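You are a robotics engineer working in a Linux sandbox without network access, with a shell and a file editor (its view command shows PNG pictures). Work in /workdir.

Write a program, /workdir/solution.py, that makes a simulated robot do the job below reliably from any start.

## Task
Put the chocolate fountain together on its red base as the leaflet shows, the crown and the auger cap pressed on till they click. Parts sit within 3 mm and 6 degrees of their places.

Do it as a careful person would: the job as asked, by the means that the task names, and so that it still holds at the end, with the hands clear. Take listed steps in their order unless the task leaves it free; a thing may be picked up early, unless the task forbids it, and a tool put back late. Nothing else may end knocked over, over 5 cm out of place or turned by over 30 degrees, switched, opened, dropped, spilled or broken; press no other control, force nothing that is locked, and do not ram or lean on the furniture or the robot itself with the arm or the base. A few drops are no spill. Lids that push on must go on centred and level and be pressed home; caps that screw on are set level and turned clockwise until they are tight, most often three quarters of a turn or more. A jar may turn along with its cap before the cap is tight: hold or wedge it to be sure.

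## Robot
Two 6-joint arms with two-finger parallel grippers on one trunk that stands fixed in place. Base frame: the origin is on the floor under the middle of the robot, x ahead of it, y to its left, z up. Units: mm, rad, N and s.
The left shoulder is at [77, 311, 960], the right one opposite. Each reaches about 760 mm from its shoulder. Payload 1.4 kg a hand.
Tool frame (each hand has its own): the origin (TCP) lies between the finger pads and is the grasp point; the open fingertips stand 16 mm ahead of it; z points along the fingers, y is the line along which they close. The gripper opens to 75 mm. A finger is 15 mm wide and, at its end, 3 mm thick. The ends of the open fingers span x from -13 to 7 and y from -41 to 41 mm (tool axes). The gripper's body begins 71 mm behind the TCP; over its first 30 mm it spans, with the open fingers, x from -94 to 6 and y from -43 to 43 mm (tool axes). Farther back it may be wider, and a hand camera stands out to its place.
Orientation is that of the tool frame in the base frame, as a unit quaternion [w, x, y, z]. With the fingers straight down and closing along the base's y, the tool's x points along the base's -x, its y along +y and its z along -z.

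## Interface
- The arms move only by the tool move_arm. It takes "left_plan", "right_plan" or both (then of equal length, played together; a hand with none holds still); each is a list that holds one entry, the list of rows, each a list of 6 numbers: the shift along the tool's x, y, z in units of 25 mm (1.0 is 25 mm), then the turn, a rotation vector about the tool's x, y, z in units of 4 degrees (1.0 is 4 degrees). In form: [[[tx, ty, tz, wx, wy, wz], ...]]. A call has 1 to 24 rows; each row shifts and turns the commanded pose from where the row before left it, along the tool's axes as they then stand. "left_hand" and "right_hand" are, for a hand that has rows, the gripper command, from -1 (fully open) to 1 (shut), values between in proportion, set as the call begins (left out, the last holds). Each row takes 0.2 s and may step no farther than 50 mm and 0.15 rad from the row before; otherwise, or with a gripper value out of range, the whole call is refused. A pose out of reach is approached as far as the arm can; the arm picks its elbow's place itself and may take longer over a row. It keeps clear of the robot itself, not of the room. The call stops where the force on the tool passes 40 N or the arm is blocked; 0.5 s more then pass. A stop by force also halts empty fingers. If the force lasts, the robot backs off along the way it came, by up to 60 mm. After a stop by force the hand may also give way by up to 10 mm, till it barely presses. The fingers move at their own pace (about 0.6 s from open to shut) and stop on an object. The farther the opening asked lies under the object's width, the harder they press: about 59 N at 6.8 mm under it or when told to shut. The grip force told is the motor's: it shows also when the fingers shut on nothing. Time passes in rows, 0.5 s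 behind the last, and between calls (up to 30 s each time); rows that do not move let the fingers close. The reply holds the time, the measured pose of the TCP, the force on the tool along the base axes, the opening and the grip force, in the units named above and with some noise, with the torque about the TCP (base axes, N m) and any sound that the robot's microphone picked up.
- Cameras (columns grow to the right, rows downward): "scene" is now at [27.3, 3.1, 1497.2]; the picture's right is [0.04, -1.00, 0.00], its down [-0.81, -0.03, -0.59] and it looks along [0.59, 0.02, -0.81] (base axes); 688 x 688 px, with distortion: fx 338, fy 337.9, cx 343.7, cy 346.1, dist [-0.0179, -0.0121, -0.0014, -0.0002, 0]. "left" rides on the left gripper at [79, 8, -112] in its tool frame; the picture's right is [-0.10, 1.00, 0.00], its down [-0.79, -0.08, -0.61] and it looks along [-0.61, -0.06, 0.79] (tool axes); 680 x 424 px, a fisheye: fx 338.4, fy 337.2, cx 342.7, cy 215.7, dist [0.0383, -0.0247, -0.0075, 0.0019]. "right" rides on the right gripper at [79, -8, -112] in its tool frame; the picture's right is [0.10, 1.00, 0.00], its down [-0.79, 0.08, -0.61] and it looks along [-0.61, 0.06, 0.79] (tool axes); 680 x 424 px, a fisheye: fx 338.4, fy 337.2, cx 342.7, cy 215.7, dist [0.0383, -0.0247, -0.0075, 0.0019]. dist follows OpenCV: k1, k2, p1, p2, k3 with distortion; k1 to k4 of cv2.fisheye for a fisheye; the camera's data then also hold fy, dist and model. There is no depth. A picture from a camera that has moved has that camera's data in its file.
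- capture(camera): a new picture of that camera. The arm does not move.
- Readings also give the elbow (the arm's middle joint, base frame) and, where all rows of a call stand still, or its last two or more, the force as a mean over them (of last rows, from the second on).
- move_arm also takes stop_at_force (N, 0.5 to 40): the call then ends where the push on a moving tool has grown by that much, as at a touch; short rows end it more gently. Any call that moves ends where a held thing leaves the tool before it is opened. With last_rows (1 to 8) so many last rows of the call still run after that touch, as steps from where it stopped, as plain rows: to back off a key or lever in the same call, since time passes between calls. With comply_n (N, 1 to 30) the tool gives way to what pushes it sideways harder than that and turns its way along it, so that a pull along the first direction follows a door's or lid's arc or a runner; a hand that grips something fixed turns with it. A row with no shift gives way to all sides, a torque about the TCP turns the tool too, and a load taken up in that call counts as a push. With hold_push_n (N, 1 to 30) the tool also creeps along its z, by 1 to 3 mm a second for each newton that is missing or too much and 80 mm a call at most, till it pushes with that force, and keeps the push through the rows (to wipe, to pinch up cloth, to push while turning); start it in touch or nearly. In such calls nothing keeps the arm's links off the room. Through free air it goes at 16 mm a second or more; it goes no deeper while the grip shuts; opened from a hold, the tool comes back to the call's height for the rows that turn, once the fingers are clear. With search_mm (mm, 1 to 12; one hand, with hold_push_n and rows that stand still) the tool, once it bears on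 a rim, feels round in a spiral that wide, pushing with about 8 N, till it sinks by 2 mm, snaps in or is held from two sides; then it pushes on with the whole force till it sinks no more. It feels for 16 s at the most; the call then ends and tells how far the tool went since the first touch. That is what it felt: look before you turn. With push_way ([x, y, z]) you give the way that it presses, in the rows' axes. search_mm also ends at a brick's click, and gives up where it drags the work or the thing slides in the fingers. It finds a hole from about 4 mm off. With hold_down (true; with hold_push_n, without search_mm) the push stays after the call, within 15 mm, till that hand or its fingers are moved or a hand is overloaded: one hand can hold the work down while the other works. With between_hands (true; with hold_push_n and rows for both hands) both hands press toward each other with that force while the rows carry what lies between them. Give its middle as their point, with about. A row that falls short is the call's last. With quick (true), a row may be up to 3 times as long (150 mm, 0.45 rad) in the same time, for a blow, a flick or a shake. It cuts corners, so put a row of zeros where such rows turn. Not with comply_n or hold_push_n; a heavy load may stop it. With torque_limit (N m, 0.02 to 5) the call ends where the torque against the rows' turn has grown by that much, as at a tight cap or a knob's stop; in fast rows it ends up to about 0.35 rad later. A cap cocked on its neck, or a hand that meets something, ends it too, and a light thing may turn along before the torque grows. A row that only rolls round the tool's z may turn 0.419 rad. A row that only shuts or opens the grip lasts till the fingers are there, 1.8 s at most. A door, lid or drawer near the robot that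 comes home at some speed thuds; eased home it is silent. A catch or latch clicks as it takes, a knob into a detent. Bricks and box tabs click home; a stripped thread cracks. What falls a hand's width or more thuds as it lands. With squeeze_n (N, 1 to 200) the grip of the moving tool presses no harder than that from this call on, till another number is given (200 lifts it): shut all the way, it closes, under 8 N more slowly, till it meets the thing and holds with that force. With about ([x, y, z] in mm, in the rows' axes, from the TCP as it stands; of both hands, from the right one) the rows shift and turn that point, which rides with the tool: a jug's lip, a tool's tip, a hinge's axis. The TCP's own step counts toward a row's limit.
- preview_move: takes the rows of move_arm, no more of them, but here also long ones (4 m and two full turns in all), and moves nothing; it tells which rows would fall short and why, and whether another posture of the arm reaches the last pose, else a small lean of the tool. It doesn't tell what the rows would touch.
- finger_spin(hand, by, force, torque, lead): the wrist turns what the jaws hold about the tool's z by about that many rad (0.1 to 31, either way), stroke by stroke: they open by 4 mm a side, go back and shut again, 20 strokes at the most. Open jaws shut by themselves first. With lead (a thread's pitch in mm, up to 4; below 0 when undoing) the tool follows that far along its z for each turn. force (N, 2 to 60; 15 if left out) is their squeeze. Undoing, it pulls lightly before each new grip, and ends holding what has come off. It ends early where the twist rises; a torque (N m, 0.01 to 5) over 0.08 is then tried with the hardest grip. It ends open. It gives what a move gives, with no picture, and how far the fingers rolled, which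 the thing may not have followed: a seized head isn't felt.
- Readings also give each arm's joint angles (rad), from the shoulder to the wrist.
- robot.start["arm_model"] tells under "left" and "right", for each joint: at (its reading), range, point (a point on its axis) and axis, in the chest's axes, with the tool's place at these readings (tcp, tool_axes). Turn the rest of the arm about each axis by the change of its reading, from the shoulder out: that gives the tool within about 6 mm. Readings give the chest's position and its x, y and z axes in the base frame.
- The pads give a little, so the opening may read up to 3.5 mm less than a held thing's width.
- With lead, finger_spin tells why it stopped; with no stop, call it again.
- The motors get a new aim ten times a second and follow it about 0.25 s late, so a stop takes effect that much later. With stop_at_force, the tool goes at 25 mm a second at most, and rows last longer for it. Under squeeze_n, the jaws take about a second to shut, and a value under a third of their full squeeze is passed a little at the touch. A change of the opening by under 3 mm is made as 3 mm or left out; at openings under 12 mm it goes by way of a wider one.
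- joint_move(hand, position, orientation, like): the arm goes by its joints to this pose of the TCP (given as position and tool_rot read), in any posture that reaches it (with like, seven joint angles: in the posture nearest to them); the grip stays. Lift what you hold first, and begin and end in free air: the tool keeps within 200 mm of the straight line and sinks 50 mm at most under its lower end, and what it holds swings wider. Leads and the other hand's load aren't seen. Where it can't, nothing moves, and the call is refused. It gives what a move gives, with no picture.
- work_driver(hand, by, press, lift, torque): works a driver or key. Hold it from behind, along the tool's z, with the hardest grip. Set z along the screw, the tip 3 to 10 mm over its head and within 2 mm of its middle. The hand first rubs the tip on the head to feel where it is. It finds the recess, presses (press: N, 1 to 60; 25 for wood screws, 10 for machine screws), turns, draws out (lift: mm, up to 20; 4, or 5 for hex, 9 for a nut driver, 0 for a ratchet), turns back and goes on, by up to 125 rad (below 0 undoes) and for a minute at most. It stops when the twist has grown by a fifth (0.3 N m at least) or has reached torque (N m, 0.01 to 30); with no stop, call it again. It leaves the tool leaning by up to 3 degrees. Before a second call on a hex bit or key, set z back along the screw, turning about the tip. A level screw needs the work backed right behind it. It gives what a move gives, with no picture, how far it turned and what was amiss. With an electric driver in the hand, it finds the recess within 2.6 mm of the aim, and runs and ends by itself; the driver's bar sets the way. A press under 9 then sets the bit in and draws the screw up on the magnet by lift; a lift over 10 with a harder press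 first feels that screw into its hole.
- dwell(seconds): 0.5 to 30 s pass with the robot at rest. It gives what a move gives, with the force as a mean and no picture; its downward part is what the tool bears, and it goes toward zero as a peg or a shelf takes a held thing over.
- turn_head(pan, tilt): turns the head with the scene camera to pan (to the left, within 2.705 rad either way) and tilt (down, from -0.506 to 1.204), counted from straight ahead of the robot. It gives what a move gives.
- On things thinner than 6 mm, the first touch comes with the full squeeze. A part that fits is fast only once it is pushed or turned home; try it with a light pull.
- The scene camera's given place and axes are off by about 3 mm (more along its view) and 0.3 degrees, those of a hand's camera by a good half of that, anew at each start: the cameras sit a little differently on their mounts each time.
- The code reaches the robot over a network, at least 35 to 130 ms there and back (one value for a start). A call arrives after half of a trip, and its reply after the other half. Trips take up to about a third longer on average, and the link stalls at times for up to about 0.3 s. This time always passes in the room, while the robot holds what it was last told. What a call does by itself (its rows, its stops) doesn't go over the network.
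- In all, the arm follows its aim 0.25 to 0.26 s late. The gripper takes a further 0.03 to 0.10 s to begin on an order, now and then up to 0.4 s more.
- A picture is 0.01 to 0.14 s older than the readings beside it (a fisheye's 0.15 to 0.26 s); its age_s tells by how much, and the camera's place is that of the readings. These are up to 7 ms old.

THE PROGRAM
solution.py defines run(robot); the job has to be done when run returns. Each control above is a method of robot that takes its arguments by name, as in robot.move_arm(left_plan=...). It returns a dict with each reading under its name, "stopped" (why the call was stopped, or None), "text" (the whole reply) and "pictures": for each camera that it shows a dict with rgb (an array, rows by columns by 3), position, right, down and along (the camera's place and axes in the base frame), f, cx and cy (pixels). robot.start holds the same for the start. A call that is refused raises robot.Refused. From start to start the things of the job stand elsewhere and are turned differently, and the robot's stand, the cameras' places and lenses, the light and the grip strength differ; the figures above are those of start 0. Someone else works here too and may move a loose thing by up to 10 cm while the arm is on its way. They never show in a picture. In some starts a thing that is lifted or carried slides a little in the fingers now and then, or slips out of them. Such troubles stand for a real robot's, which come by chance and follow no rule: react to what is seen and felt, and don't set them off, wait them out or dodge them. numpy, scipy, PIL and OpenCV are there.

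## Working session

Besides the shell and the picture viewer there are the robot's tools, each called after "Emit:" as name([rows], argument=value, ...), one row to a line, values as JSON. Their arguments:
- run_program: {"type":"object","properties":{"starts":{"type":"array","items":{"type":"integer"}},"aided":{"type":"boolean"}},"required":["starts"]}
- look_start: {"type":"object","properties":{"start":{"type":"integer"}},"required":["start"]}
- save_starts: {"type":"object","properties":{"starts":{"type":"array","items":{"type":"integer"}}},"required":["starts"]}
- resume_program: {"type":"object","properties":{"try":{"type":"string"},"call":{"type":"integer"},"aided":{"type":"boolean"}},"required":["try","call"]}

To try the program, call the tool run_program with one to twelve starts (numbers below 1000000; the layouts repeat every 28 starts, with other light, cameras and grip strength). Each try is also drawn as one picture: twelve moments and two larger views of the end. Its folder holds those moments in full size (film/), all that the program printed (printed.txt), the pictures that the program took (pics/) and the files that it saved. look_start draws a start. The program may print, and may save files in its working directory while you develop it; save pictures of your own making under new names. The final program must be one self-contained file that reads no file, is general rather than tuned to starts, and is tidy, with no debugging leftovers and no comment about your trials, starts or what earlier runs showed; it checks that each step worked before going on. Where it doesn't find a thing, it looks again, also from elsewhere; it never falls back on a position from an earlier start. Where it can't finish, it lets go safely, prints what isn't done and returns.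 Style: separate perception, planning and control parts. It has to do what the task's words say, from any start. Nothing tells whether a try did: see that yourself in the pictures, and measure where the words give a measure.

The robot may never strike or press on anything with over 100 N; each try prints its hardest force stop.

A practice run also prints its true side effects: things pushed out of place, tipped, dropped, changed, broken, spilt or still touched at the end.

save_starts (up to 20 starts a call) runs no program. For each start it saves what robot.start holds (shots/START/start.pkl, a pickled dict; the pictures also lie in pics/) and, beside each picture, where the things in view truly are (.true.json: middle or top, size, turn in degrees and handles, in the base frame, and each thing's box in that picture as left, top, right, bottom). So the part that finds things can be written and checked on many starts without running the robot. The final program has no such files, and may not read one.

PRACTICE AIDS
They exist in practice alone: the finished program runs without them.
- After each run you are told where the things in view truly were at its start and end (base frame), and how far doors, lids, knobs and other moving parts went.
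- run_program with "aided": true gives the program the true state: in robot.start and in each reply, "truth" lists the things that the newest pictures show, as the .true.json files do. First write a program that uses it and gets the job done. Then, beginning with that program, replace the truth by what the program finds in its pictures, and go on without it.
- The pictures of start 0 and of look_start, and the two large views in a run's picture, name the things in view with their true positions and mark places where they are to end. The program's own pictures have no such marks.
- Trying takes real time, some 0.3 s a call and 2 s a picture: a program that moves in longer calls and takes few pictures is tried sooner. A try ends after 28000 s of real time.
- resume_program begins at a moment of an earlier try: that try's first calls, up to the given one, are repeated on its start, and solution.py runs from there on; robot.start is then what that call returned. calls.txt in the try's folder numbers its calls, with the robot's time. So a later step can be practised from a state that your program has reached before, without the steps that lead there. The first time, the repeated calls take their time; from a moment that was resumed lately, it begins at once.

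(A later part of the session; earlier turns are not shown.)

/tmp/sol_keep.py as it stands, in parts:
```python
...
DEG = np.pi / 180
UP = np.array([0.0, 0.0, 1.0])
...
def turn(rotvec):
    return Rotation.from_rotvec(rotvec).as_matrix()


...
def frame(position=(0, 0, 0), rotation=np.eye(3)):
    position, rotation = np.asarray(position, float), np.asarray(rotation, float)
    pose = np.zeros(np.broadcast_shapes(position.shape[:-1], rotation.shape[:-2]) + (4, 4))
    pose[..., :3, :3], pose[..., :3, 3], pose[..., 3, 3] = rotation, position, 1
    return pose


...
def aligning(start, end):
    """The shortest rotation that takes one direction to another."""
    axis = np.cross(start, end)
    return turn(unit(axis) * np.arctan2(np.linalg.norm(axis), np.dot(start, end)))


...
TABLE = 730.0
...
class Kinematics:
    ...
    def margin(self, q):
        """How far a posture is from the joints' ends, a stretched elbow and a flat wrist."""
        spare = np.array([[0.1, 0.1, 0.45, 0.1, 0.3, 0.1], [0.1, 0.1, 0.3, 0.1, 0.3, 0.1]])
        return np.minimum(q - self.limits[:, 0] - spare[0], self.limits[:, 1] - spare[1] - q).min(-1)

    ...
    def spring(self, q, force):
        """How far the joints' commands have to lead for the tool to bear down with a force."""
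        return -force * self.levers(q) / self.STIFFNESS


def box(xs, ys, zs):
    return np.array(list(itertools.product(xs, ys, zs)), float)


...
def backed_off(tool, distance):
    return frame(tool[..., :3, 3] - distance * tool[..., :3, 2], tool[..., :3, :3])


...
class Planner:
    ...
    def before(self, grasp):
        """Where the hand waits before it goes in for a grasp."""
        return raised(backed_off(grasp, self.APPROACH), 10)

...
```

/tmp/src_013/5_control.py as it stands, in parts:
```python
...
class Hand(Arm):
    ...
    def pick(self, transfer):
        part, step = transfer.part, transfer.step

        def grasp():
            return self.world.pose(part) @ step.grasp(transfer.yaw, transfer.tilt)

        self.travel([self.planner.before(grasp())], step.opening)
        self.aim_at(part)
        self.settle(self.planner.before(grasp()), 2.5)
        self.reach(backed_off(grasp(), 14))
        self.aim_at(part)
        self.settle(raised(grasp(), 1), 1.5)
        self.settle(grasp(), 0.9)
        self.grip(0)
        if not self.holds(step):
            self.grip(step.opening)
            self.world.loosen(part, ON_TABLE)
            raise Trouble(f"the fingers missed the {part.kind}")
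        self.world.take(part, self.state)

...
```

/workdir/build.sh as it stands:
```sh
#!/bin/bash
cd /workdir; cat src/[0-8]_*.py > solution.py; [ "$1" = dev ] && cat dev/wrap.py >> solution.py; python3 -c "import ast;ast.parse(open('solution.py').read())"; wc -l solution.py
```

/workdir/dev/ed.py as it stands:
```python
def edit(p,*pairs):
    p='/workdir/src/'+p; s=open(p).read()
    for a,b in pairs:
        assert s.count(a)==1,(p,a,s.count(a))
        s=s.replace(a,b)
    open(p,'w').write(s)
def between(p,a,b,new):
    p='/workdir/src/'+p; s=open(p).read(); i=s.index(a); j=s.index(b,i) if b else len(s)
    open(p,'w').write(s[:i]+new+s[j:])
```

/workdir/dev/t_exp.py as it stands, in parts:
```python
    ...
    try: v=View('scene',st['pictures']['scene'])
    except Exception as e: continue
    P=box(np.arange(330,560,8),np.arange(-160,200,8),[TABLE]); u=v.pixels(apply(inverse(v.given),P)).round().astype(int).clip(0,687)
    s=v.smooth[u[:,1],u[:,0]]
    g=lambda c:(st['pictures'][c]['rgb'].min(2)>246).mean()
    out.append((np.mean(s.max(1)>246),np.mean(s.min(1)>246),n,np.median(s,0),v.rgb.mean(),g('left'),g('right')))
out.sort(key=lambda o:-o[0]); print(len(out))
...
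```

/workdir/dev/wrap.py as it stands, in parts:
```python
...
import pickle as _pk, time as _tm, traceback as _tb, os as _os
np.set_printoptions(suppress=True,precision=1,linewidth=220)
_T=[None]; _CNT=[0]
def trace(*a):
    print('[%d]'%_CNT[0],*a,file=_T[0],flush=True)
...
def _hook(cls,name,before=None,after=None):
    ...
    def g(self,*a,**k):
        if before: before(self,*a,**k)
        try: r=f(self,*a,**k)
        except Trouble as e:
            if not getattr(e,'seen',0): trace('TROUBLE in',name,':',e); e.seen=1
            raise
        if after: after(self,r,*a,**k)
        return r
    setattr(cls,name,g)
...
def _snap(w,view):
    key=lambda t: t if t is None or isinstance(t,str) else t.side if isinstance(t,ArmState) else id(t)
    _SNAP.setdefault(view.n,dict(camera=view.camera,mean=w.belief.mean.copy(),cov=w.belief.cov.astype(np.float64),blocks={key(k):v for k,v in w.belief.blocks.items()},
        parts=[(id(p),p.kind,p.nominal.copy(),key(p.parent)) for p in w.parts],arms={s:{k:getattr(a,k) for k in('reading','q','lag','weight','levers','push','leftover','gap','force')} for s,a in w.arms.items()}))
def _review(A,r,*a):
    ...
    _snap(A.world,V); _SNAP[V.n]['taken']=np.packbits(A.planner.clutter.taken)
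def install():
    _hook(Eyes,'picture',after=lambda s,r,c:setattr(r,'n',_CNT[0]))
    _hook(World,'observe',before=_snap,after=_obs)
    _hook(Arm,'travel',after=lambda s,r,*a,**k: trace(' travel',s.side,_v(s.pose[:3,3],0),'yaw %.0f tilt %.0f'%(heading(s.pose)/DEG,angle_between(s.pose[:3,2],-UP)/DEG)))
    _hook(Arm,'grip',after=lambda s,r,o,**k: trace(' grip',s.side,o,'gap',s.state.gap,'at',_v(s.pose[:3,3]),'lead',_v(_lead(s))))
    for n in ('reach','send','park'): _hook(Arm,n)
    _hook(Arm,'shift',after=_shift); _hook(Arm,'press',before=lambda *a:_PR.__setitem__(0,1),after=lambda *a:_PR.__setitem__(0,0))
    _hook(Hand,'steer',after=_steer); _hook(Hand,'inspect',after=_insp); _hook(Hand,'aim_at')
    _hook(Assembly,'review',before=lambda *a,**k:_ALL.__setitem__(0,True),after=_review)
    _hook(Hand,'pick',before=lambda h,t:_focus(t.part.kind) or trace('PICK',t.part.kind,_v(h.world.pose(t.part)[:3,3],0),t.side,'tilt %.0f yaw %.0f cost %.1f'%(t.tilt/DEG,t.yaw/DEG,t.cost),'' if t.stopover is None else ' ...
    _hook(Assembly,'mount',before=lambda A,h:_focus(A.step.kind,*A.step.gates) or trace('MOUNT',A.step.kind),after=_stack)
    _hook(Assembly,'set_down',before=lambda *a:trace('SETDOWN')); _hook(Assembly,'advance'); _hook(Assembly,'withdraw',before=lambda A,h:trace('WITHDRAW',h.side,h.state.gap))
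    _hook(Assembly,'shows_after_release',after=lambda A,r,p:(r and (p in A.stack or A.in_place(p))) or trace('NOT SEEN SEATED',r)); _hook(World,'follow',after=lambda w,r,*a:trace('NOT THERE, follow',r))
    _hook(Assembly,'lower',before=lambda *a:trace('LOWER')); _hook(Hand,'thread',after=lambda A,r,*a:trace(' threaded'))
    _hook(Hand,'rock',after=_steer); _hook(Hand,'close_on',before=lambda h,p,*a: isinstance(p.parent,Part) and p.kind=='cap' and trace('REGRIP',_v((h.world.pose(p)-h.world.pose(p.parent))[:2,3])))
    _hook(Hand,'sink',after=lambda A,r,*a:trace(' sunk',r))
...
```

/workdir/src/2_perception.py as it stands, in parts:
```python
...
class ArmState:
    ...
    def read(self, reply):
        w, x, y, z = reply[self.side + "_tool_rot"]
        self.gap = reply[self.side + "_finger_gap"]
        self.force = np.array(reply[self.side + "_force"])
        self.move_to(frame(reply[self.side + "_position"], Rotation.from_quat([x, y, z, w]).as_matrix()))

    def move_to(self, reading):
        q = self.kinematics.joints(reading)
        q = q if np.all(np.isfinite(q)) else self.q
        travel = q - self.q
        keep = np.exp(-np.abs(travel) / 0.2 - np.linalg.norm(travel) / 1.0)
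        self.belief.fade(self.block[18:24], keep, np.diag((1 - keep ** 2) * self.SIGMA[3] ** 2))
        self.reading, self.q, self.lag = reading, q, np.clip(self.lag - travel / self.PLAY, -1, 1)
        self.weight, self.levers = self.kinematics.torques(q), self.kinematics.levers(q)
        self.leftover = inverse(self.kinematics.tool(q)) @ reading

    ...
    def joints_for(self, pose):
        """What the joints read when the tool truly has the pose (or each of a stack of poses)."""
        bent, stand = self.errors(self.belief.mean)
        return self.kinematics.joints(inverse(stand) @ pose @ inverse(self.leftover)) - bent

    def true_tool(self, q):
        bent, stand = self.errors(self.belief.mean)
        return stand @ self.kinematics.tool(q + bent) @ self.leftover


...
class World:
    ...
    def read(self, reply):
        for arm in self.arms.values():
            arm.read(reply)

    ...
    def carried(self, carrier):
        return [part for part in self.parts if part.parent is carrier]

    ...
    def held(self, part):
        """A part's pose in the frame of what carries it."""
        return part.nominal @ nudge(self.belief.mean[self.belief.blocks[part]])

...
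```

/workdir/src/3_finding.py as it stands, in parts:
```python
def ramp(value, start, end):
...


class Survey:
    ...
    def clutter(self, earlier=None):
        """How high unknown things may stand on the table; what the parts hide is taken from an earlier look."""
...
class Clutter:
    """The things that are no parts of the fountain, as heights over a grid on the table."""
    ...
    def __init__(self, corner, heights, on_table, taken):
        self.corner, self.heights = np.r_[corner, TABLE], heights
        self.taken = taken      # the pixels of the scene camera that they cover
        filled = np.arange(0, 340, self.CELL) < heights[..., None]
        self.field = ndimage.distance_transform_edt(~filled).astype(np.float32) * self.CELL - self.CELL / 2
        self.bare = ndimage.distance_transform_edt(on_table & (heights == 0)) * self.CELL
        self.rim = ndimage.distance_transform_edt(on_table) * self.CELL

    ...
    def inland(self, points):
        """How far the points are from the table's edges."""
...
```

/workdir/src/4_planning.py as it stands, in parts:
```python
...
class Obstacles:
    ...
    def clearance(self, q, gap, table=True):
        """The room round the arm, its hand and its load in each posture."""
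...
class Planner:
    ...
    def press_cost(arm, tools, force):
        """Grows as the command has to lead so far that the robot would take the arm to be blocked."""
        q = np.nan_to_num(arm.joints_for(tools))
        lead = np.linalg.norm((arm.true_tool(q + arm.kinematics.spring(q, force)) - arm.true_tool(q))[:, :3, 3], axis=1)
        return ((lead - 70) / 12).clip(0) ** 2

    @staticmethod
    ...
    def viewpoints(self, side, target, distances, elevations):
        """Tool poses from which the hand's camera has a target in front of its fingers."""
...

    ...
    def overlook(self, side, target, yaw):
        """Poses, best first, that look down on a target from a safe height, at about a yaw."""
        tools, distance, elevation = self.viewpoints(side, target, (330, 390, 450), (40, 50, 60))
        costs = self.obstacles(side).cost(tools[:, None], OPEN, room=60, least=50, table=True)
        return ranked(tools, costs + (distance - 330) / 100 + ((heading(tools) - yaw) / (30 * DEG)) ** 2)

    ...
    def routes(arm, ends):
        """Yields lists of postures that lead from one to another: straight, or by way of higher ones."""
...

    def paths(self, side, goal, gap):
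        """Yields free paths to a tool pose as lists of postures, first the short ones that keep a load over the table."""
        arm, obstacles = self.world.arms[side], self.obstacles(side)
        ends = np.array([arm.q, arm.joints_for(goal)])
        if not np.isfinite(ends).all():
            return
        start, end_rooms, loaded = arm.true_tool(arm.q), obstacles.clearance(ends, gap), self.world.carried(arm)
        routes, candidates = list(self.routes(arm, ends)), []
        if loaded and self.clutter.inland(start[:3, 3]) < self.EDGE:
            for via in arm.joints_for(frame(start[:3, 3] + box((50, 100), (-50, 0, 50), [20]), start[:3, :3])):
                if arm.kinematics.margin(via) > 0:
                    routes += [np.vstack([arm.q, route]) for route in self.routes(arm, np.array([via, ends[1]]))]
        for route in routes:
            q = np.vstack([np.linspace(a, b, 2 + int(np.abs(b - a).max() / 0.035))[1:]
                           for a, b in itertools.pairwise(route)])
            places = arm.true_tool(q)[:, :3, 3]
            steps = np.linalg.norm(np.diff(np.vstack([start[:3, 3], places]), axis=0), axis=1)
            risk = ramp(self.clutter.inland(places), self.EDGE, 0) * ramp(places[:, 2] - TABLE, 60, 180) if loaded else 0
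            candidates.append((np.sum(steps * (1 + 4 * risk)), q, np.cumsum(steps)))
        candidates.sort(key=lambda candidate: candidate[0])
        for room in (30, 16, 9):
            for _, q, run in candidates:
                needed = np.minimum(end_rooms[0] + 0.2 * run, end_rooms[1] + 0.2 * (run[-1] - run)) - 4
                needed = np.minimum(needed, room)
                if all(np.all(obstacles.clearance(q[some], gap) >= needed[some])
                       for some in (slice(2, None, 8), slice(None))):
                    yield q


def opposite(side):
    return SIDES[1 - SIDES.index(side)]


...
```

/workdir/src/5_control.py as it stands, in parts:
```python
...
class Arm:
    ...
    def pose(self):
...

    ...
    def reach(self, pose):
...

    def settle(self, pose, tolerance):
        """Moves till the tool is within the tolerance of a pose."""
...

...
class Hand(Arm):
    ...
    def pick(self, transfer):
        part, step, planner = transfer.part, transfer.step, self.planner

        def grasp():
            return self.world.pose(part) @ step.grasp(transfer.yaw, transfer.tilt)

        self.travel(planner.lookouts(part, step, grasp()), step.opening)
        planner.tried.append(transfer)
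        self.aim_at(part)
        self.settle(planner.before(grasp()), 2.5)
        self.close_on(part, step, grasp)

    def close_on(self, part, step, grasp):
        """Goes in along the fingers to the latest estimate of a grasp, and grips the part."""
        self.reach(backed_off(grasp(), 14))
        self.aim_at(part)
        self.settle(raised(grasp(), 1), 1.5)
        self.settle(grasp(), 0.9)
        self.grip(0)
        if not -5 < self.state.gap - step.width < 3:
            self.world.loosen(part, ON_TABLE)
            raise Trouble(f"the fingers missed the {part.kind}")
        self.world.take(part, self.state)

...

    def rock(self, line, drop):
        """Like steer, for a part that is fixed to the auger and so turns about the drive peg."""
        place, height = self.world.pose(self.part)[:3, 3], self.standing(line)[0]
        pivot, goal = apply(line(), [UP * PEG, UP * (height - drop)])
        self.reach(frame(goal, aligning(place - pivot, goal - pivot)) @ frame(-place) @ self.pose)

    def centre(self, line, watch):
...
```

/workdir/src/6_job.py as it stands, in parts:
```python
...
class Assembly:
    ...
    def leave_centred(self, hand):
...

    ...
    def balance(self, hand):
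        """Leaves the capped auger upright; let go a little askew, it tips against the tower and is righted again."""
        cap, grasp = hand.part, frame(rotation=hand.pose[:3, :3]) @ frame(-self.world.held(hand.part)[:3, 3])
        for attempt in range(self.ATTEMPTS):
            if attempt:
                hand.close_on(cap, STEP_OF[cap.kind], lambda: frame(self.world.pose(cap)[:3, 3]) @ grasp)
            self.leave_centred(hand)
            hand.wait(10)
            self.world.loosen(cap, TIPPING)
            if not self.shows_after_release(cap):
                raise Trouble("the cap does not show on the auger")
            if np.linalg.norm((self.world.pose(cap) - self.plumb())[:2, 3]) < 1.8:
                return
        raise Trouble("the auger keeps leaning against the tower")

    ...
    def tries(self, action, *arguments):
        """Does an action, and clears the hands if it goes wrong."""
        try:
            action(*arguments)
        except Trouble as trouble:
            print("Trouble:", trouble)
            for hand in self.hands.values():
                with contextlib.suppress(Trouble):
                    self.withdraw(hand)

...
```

```bash
cd /workdir/dev; cat > e1.py <<'E'
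from ed import *
edit('5_control.py',
('''        self.settle(planner.before(grasp()), 2.5)
        self.close_on''','''        self.close_on'''),
('''        self.reach(backed_off(grasp(), 14))
''','''        self.settle(self.planner.before(grasp()), 2.5)
        self.reach(backed_off(grasp(), 14))
'''),
('''    def rock(self, line, drop):
        """Like steer, for a part that is fixed to the auger and so turns about the drive peg."""''',
'''    def rock(self, line, drop, twist=0.0):
        """Like steer, for a part that is fixed to the auger and so turns about the drive peg."""'''),
('''        self.reach(frame(goal, aligning(place - pivot, goal - pivot)) @ frame(-place) @ self.pose)
''','''        rotation = turn(UP * twist) @ aligning(place - pivot, goal - pivot)
        self.reach(frame(goal, rotation) @ frame(-place) @ self.pose)
'''))
edit('6_job.py',
('''        """Leaves the capped auger upright; let go a little askew, it tips against the tower and is righted again."""
        cap, grasp = hand.part, frame(rotation=hand.pose[:3, :3]) @ frame(-self.world.held(hand.part)[:3, 3])
''','''        """Leaves the capped auger upright; where it tips against the tower, it is turned on its peg and righted."""
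        cap, twists = hand.part, np.array([0, 5, 5, 5]) * DEG
        rotation = turn(-UP * twists.sum() / 2) @ hand.pose[:3, :3]
        grasp = frame(rotation=rotation) @ frame(-self.world.held(cap)[:3, 3])
'''),
('''@ grasp)
            self.leave_centred(hand)
''','''@ grasp)
                for twist in twists:
                    hand.rock(self.plumb, 0, twist)
            self.leave_centred(hand)
'''),
('''        except Trouble as trouble:
            print("Trouble:", trouble)
            for hand in self.hands.values():
                with contextlib.suppress(Trouble):
''','''        except Exception as trouble:    # what is not foreseen must not leave a part in mid-air either
            print("Trouble:", trouble)
            for hand in self.hands.values():
                with contextlib.suppress(Exception):
'''))
s=open('wrap.py').read()
s=s.replace('''            raise
        if after''','''            raise
        except Exception as e:
            if not getattr(e,'seen',0): trace(_tb.format_exc()); print('BUG',repr(e)); e.seen=1
            raise
        if after''')
open('wrap.py','w').write(s)
E
python e1.py; cd ../runs; for d in */; do [ -f $d/trace.txt ] && awk -v d=$d '/PICK/{p=$3" "$4} /MOUNT/{p=p" M"} /left the tool|slid in/{print d,p,$0}' $d/trace.txt | grep -v "TROUBLE in send" | cut -c1-60,120-200; done; ls | wc -l; cat ../dev/t_slip.py | head -20
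```

```text
013_start48/ large tier [279]    !! move_arm stopped in row  pose is now the measured one ['stopped in row 5 (right hand): the held thing lef
014_start48/ crown 303,-160,731 [554]    !! move_arm stoppedmmanded pose is now the measured one ['stopped in row 5 (left hand): the held thi
015_start39/ tower 489,-291,730 [164] TROUBLE in advance : t
018_start37/ tower 509,-154,730 [179] TROUBLE in advance : t
018_start46/ crown 275,-70,730 [604]    !! move_arm stopped manded pose is now the measured one ['stopped in row 4 (left hand): the held thin
018_start47/ medium tier M [385]    !! move_arm stopped in rded pose is now the measured one ['stopped in row 5 (right hand): the held thing 
020_start30/ medium tier [386]    !! move_arm stopped in rowd pose is now the measured one ['stopped in row 4 (right hand): the held thing le
020_start34/ small tier [529]    !! move_arm stopped in row  pose is now the measured one ['stopped in row 4 (right hand): the held thing lef
020_start34/ small tier M [561]    !! move_arm stopped in roed pose is now the measured one ['heard: thud', 'stopped in row 9 (right hand): t
020_start46/ large tier M [296]    !! move_arm stopped in roed pose is now the measured one ['stopped in row 4 (right hand): the held thing l
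020_start46/ small tier M [605]    !! move_arm stopped in rod pose is now the measured one ['heard: thud', 'stopped in row 8 (left hand): the
026_start61/ medium tier M [391]    !! move_arm stopped in rded pose is now the measured one ['heard: thud', 'stopped in row 9 (right hand): 
78
from lib import *
for d in sorted(glob.glob('/workdir/runs/0[12]*')):
    if not os.path.exists(d+'/log.pkl') or not os.path.exists(d+'/trace.txt'): continue
    if 'left the tool' not in open(d+'/trace.txt').read(): continue
    L=pickle.load(open(d+'/log.pkl','rb')); tr=open(d+'/trace.txt').read().split('\n')
    for n,(nm,kw,r) in enumerate(L):
        if n and r.get('stopped') and 'left the tool' in r['stopped']:
            side='left' if 'left_plan' in kw else 'right'; prev=[e[2] for e in L[:n] if side+'_position' in e[2]][-1]
            g=[m for m in range(n) if L[m][1].get(side+'_hand')==1][-1]
            kind=[l for l in tr if 'PICK' in l and int(l[1:l.index(']')])<n][-1].split('PICK')[1][:12]
            print(d[-11:],n,kind,'grip at',np.array(L[g][2][side+'_position']).round(),'from',np.array(prev[side+'_position']).round(),'to',np.array(r[side+'_position']).round(),'dt %.1f'%(r['time']-L[g][2]['time']),'gap',r[side+'_finger_gap'],'thud' in r['text'])
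```

```bash
cd /workdir; ./build.sh; awk 'length>120{print FILENAME":"FNR": "length}' src/*.py; python -m pyflakes solution.py 2>&1 | head; python - <<'E'
import ast,re,collections
s=open('/workdir/solution.py').read(); t=ast.parse(s)
words=collections.Counter(re.findall(r'[A-Za-z_]\w*',s))
for n in ast.walk(t):
    if isinstance(n,(ast.FunctionDef,ast.ClassDef)) and words[n.name]<2: print('unused',n.name)
    if isinstance(n,ast.Name) and isinstance(n.ctx,ast.Store) and words[n.id]<2: print('unused name',n.id,n.lineno)
    if isinstance(n,ast.Attribute) and isinstance(n.ctx,ast.Store):
        if not any(isinstance(m,ast.Attribute) and m.attr==n.attr and isinstance(m.ctx,ast.Load) for m in ast.walk(t)): print('unread attr',n.attr,n.lineno)
for f in ast.walk(t):
    if isinstance(f,ast.FunctionDef):
        st={m.id for m in ast.walk(f) if isinstance(m,ast.Name) and isinstance(m.ctx,ast.Store)}|{a.arg for a in f.args.args}
        ld={m.id for m in ast.walk(f) if isinstance(m,ast.Name) and isinstance(m.ctx,ast.Load)}
        u=st-ld-{'_','self'}
        if u: print(f.name,u)
E
```

```text
2045 solution.py
src/4_planning.py:339: 122
src/4_planning.py:355: 121
python3.13: No module named pyflakes
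unread attr force 508
unread attr reading 517
unread attr heights 1062
outline {'eye'}
overlook {'elevation'}
```

```bash
cd /workdir/dev; cat > e1.py <<'E'
from ed import *
edit('2_perception.py',
('''        self.force = np.array(reply[self.side + "_force"])
''',''),
('self.reading, self.q, self.lag = reading, q, np.clip(','self.q, self.lag = q, np.clip('))
edit('3_finding.py',
('self.corner, self.heights = np.r_[corner, TABLE], heights','self.corner = np.r_[corner, TABLE]'))
edit('4_planning.py',
('tools, distance, elevation = self.viewpoints(side, target, (330','tools, distance, _ = self.viewpoints(side, target, (330'),
('''        lead = np.linalg.norm((arm.true_tool(q + arm.kinematics.spring(q, force)) - arm.true_tool(q))[:, :3, 3], axis=1)
        return ((lead - 70) / 12).clip(0) ** 2
''','''        lead = arm.true_tool(q + arm.kinematics.spring(q, force)) - arm.true_tool(q)
        return ((np.linalg.norm(lead[:, :3, 3], axis=1) - 70) / 12).clip(0) ** 2
'''))
between('4_planning.py','    def paths(self','\n\ndef opposite','''    def inland_routes(self, arm, goal):
        """Yields routes to a posture that begin by carrying a load away from the table's edge."""
        start = arm.true_tool(arm.q)
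        if self.clutter.inland(start[:3, 3]) < self.EDGE:
            for via in arm.joints_for(frame(start[:3, 3] + box((50, 100), (-50, 0, 50), [20]), start[:3, :3])):
                if arm.kinematics.margin(via) > 0:
                    yield from (np.vstack([arm.q, route]) for route in self.routes(arm, np.array([via, goal])))

    def fall_risk(self, places):
        """From 0 to 1, how likely a load that slips at each place is to end on the floor."""
        return ramp(self.clutter.inland(places), self.EDGE, 0) * ramp(places[:, 2] - TABLE, 60, 180)

    def paths(self, side, goal, gap):
        """Yields free paths to a tool pose as lists of postures, first the short and safe ones."""
        arm, obstacles = self.world.arms[side], self.obstacles(side)
        ends, loaded = np.array([arm.q, arm.joints_for(goal)]), bool(self.world.carried(arm))
        if not np.isfinite(ends).all():
            return
        candidates = []
        for route in itertools.chain(self.routes(arm, ends), self.inland_routes(arm, ends[1]) if loaded else ()):
            q = np.vstack([np.linspace(a, b, 2 + int(np.abs(b - a).max() / 0.035))[1:]
                           for a, b in itertools.pairwise(route)])
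            places = arm.true_tool(np.vstack([arm.q, q]))[:, :3, 3]
            steps = np.linalg.norm(np.diff(places, axis=0), axis=1)
            risk = self.fall_risk(places[1:]) if loaded else 0
            candidates.append((np.sum(steps * (1 + 4 * risk)), q, np.cumsum(steps)))
        candidates.sort(key=lambda candidate: candidate[0])
        first, last = obstacles.clearance(ends, gap)
        for room in (30, 16, 9):
            for _, q, run in candidates:
                needed = np.minimum(np.minimum(first + 0.2 * run, last + 0.2 * (run[-1] - run)) - 4, room)
                if all(np.all(obstacles.clearance(q[some], gap) >= needed[some])
                       for some in (slice(2, None, 8), slice(None))):
                    yield q
''')
s=open('wrap.py').read()
s=s.replace("def install():\n","""def install():
    _hook(ArmState,'read',after=lambda s,r,rep:setattr(s,'force',np.array(rep[s.side+'_force'])))
    _hook(Clutter,'__init__',after=lambda s,r,c,h,*a:setattr(s,'heights',h))
""").replace("('reading','q',","('q',")
open('wrap.py','w').write(s)
s=open('lib.py').read()
s=s.replace("np.set_printoptions","""_ci=Clutter.__init__
def _ci2(s,c,h,*a): _ci(s,c,h,*a); s.heights=h
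Clutter.__init__=_ci2
np.set_printoptions""",1)
open('lib.py','w').write(s)
E
python e1.py; cd ..; ./build.sh dev; cd dev; cat t_path.py | head -20; OMP_NUM_THREADS=1 python t_path.py 2>&1 | tail -8
```

```text
2143 solution.py
from lib import *
import re
for run in sys.argv[1:]:
    d,L,S=getrun(run); P0=reviewed(run)[1]; out=[]
    for m in re.finditer(r'\[(\d+)\] MOUNT (.*)',open(d+'/trace.txt').read()):
        n=max(k for k in S if isinstance(k,int) and k<=int(m[1])); W,v=load(run,n); P=Planner(W); P.clutter=P0.clutter
        part=[p for p in W.parts if isinstance(p.parent,ArmState)][0]; side=part.parent.side; base=[p for p in W.parts if p.kind=='base'][0]; stack=[base]+W.carried(base); step=LEAFLET[len(stack)-1]
        t=time.process_time(); held=W.held(part); c=P.place_costs(side,part,step,stack,held); g=ranked(carrying(held,W.pose(base)[:3,3]+UP*(step.hover+5),P.YAWS),c)[0]
        q=next(P.paths(side,g,part.parent.gap),None)
        if q is None: out.append(m[2][:2]+' none'); continue
        pl=part.parent.true_tool(q)[:,:3,3]; hi=pl[:,2]>870; inl=P.clutter.inland(pl)
        out.append('%s %.0f/%.0f L%.0f c%.0f %.1fs'%(m[2][:2],inl[0],inl[hi].min() if hi.any() else 999,np.linalg.norm(np.diff(pl,axis=0),axis=1).sum(),c.min(),time.process_time()-t))
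    print(run[-2:],' | '.join(out[3:]))
```

```bash
cd /workdir/dev; OMP_NUM_THREADS=1 python t_path.py 026_start57 026_start61 2>&1 | tail -8
```

```text
57 la 78/78 L589 c0 1.9s | sp 12/84 L529 c0 2.1s | me 132/54 L581 c0 0.7s | sp 60/0 L468 c0 3.5s | sm 54/60 L506 c0 2.6s | cr 48/90 L521 c0 2.8s | ca 60/72 L525 c0 1.2s
61 la 78/78 L600 c0 1.0s | sp 54/96 L371 c0 1.2s | me 96/85 L474 c1 1.8s | me 112/96 L463 c0 1.3s | sp 42/104 L485 c0 1.1s | sm 27/80 L536 c0 1.2s | cr 66/93 L517 c0 2.5s | ca 126/126 L401 c1 0.3s
```

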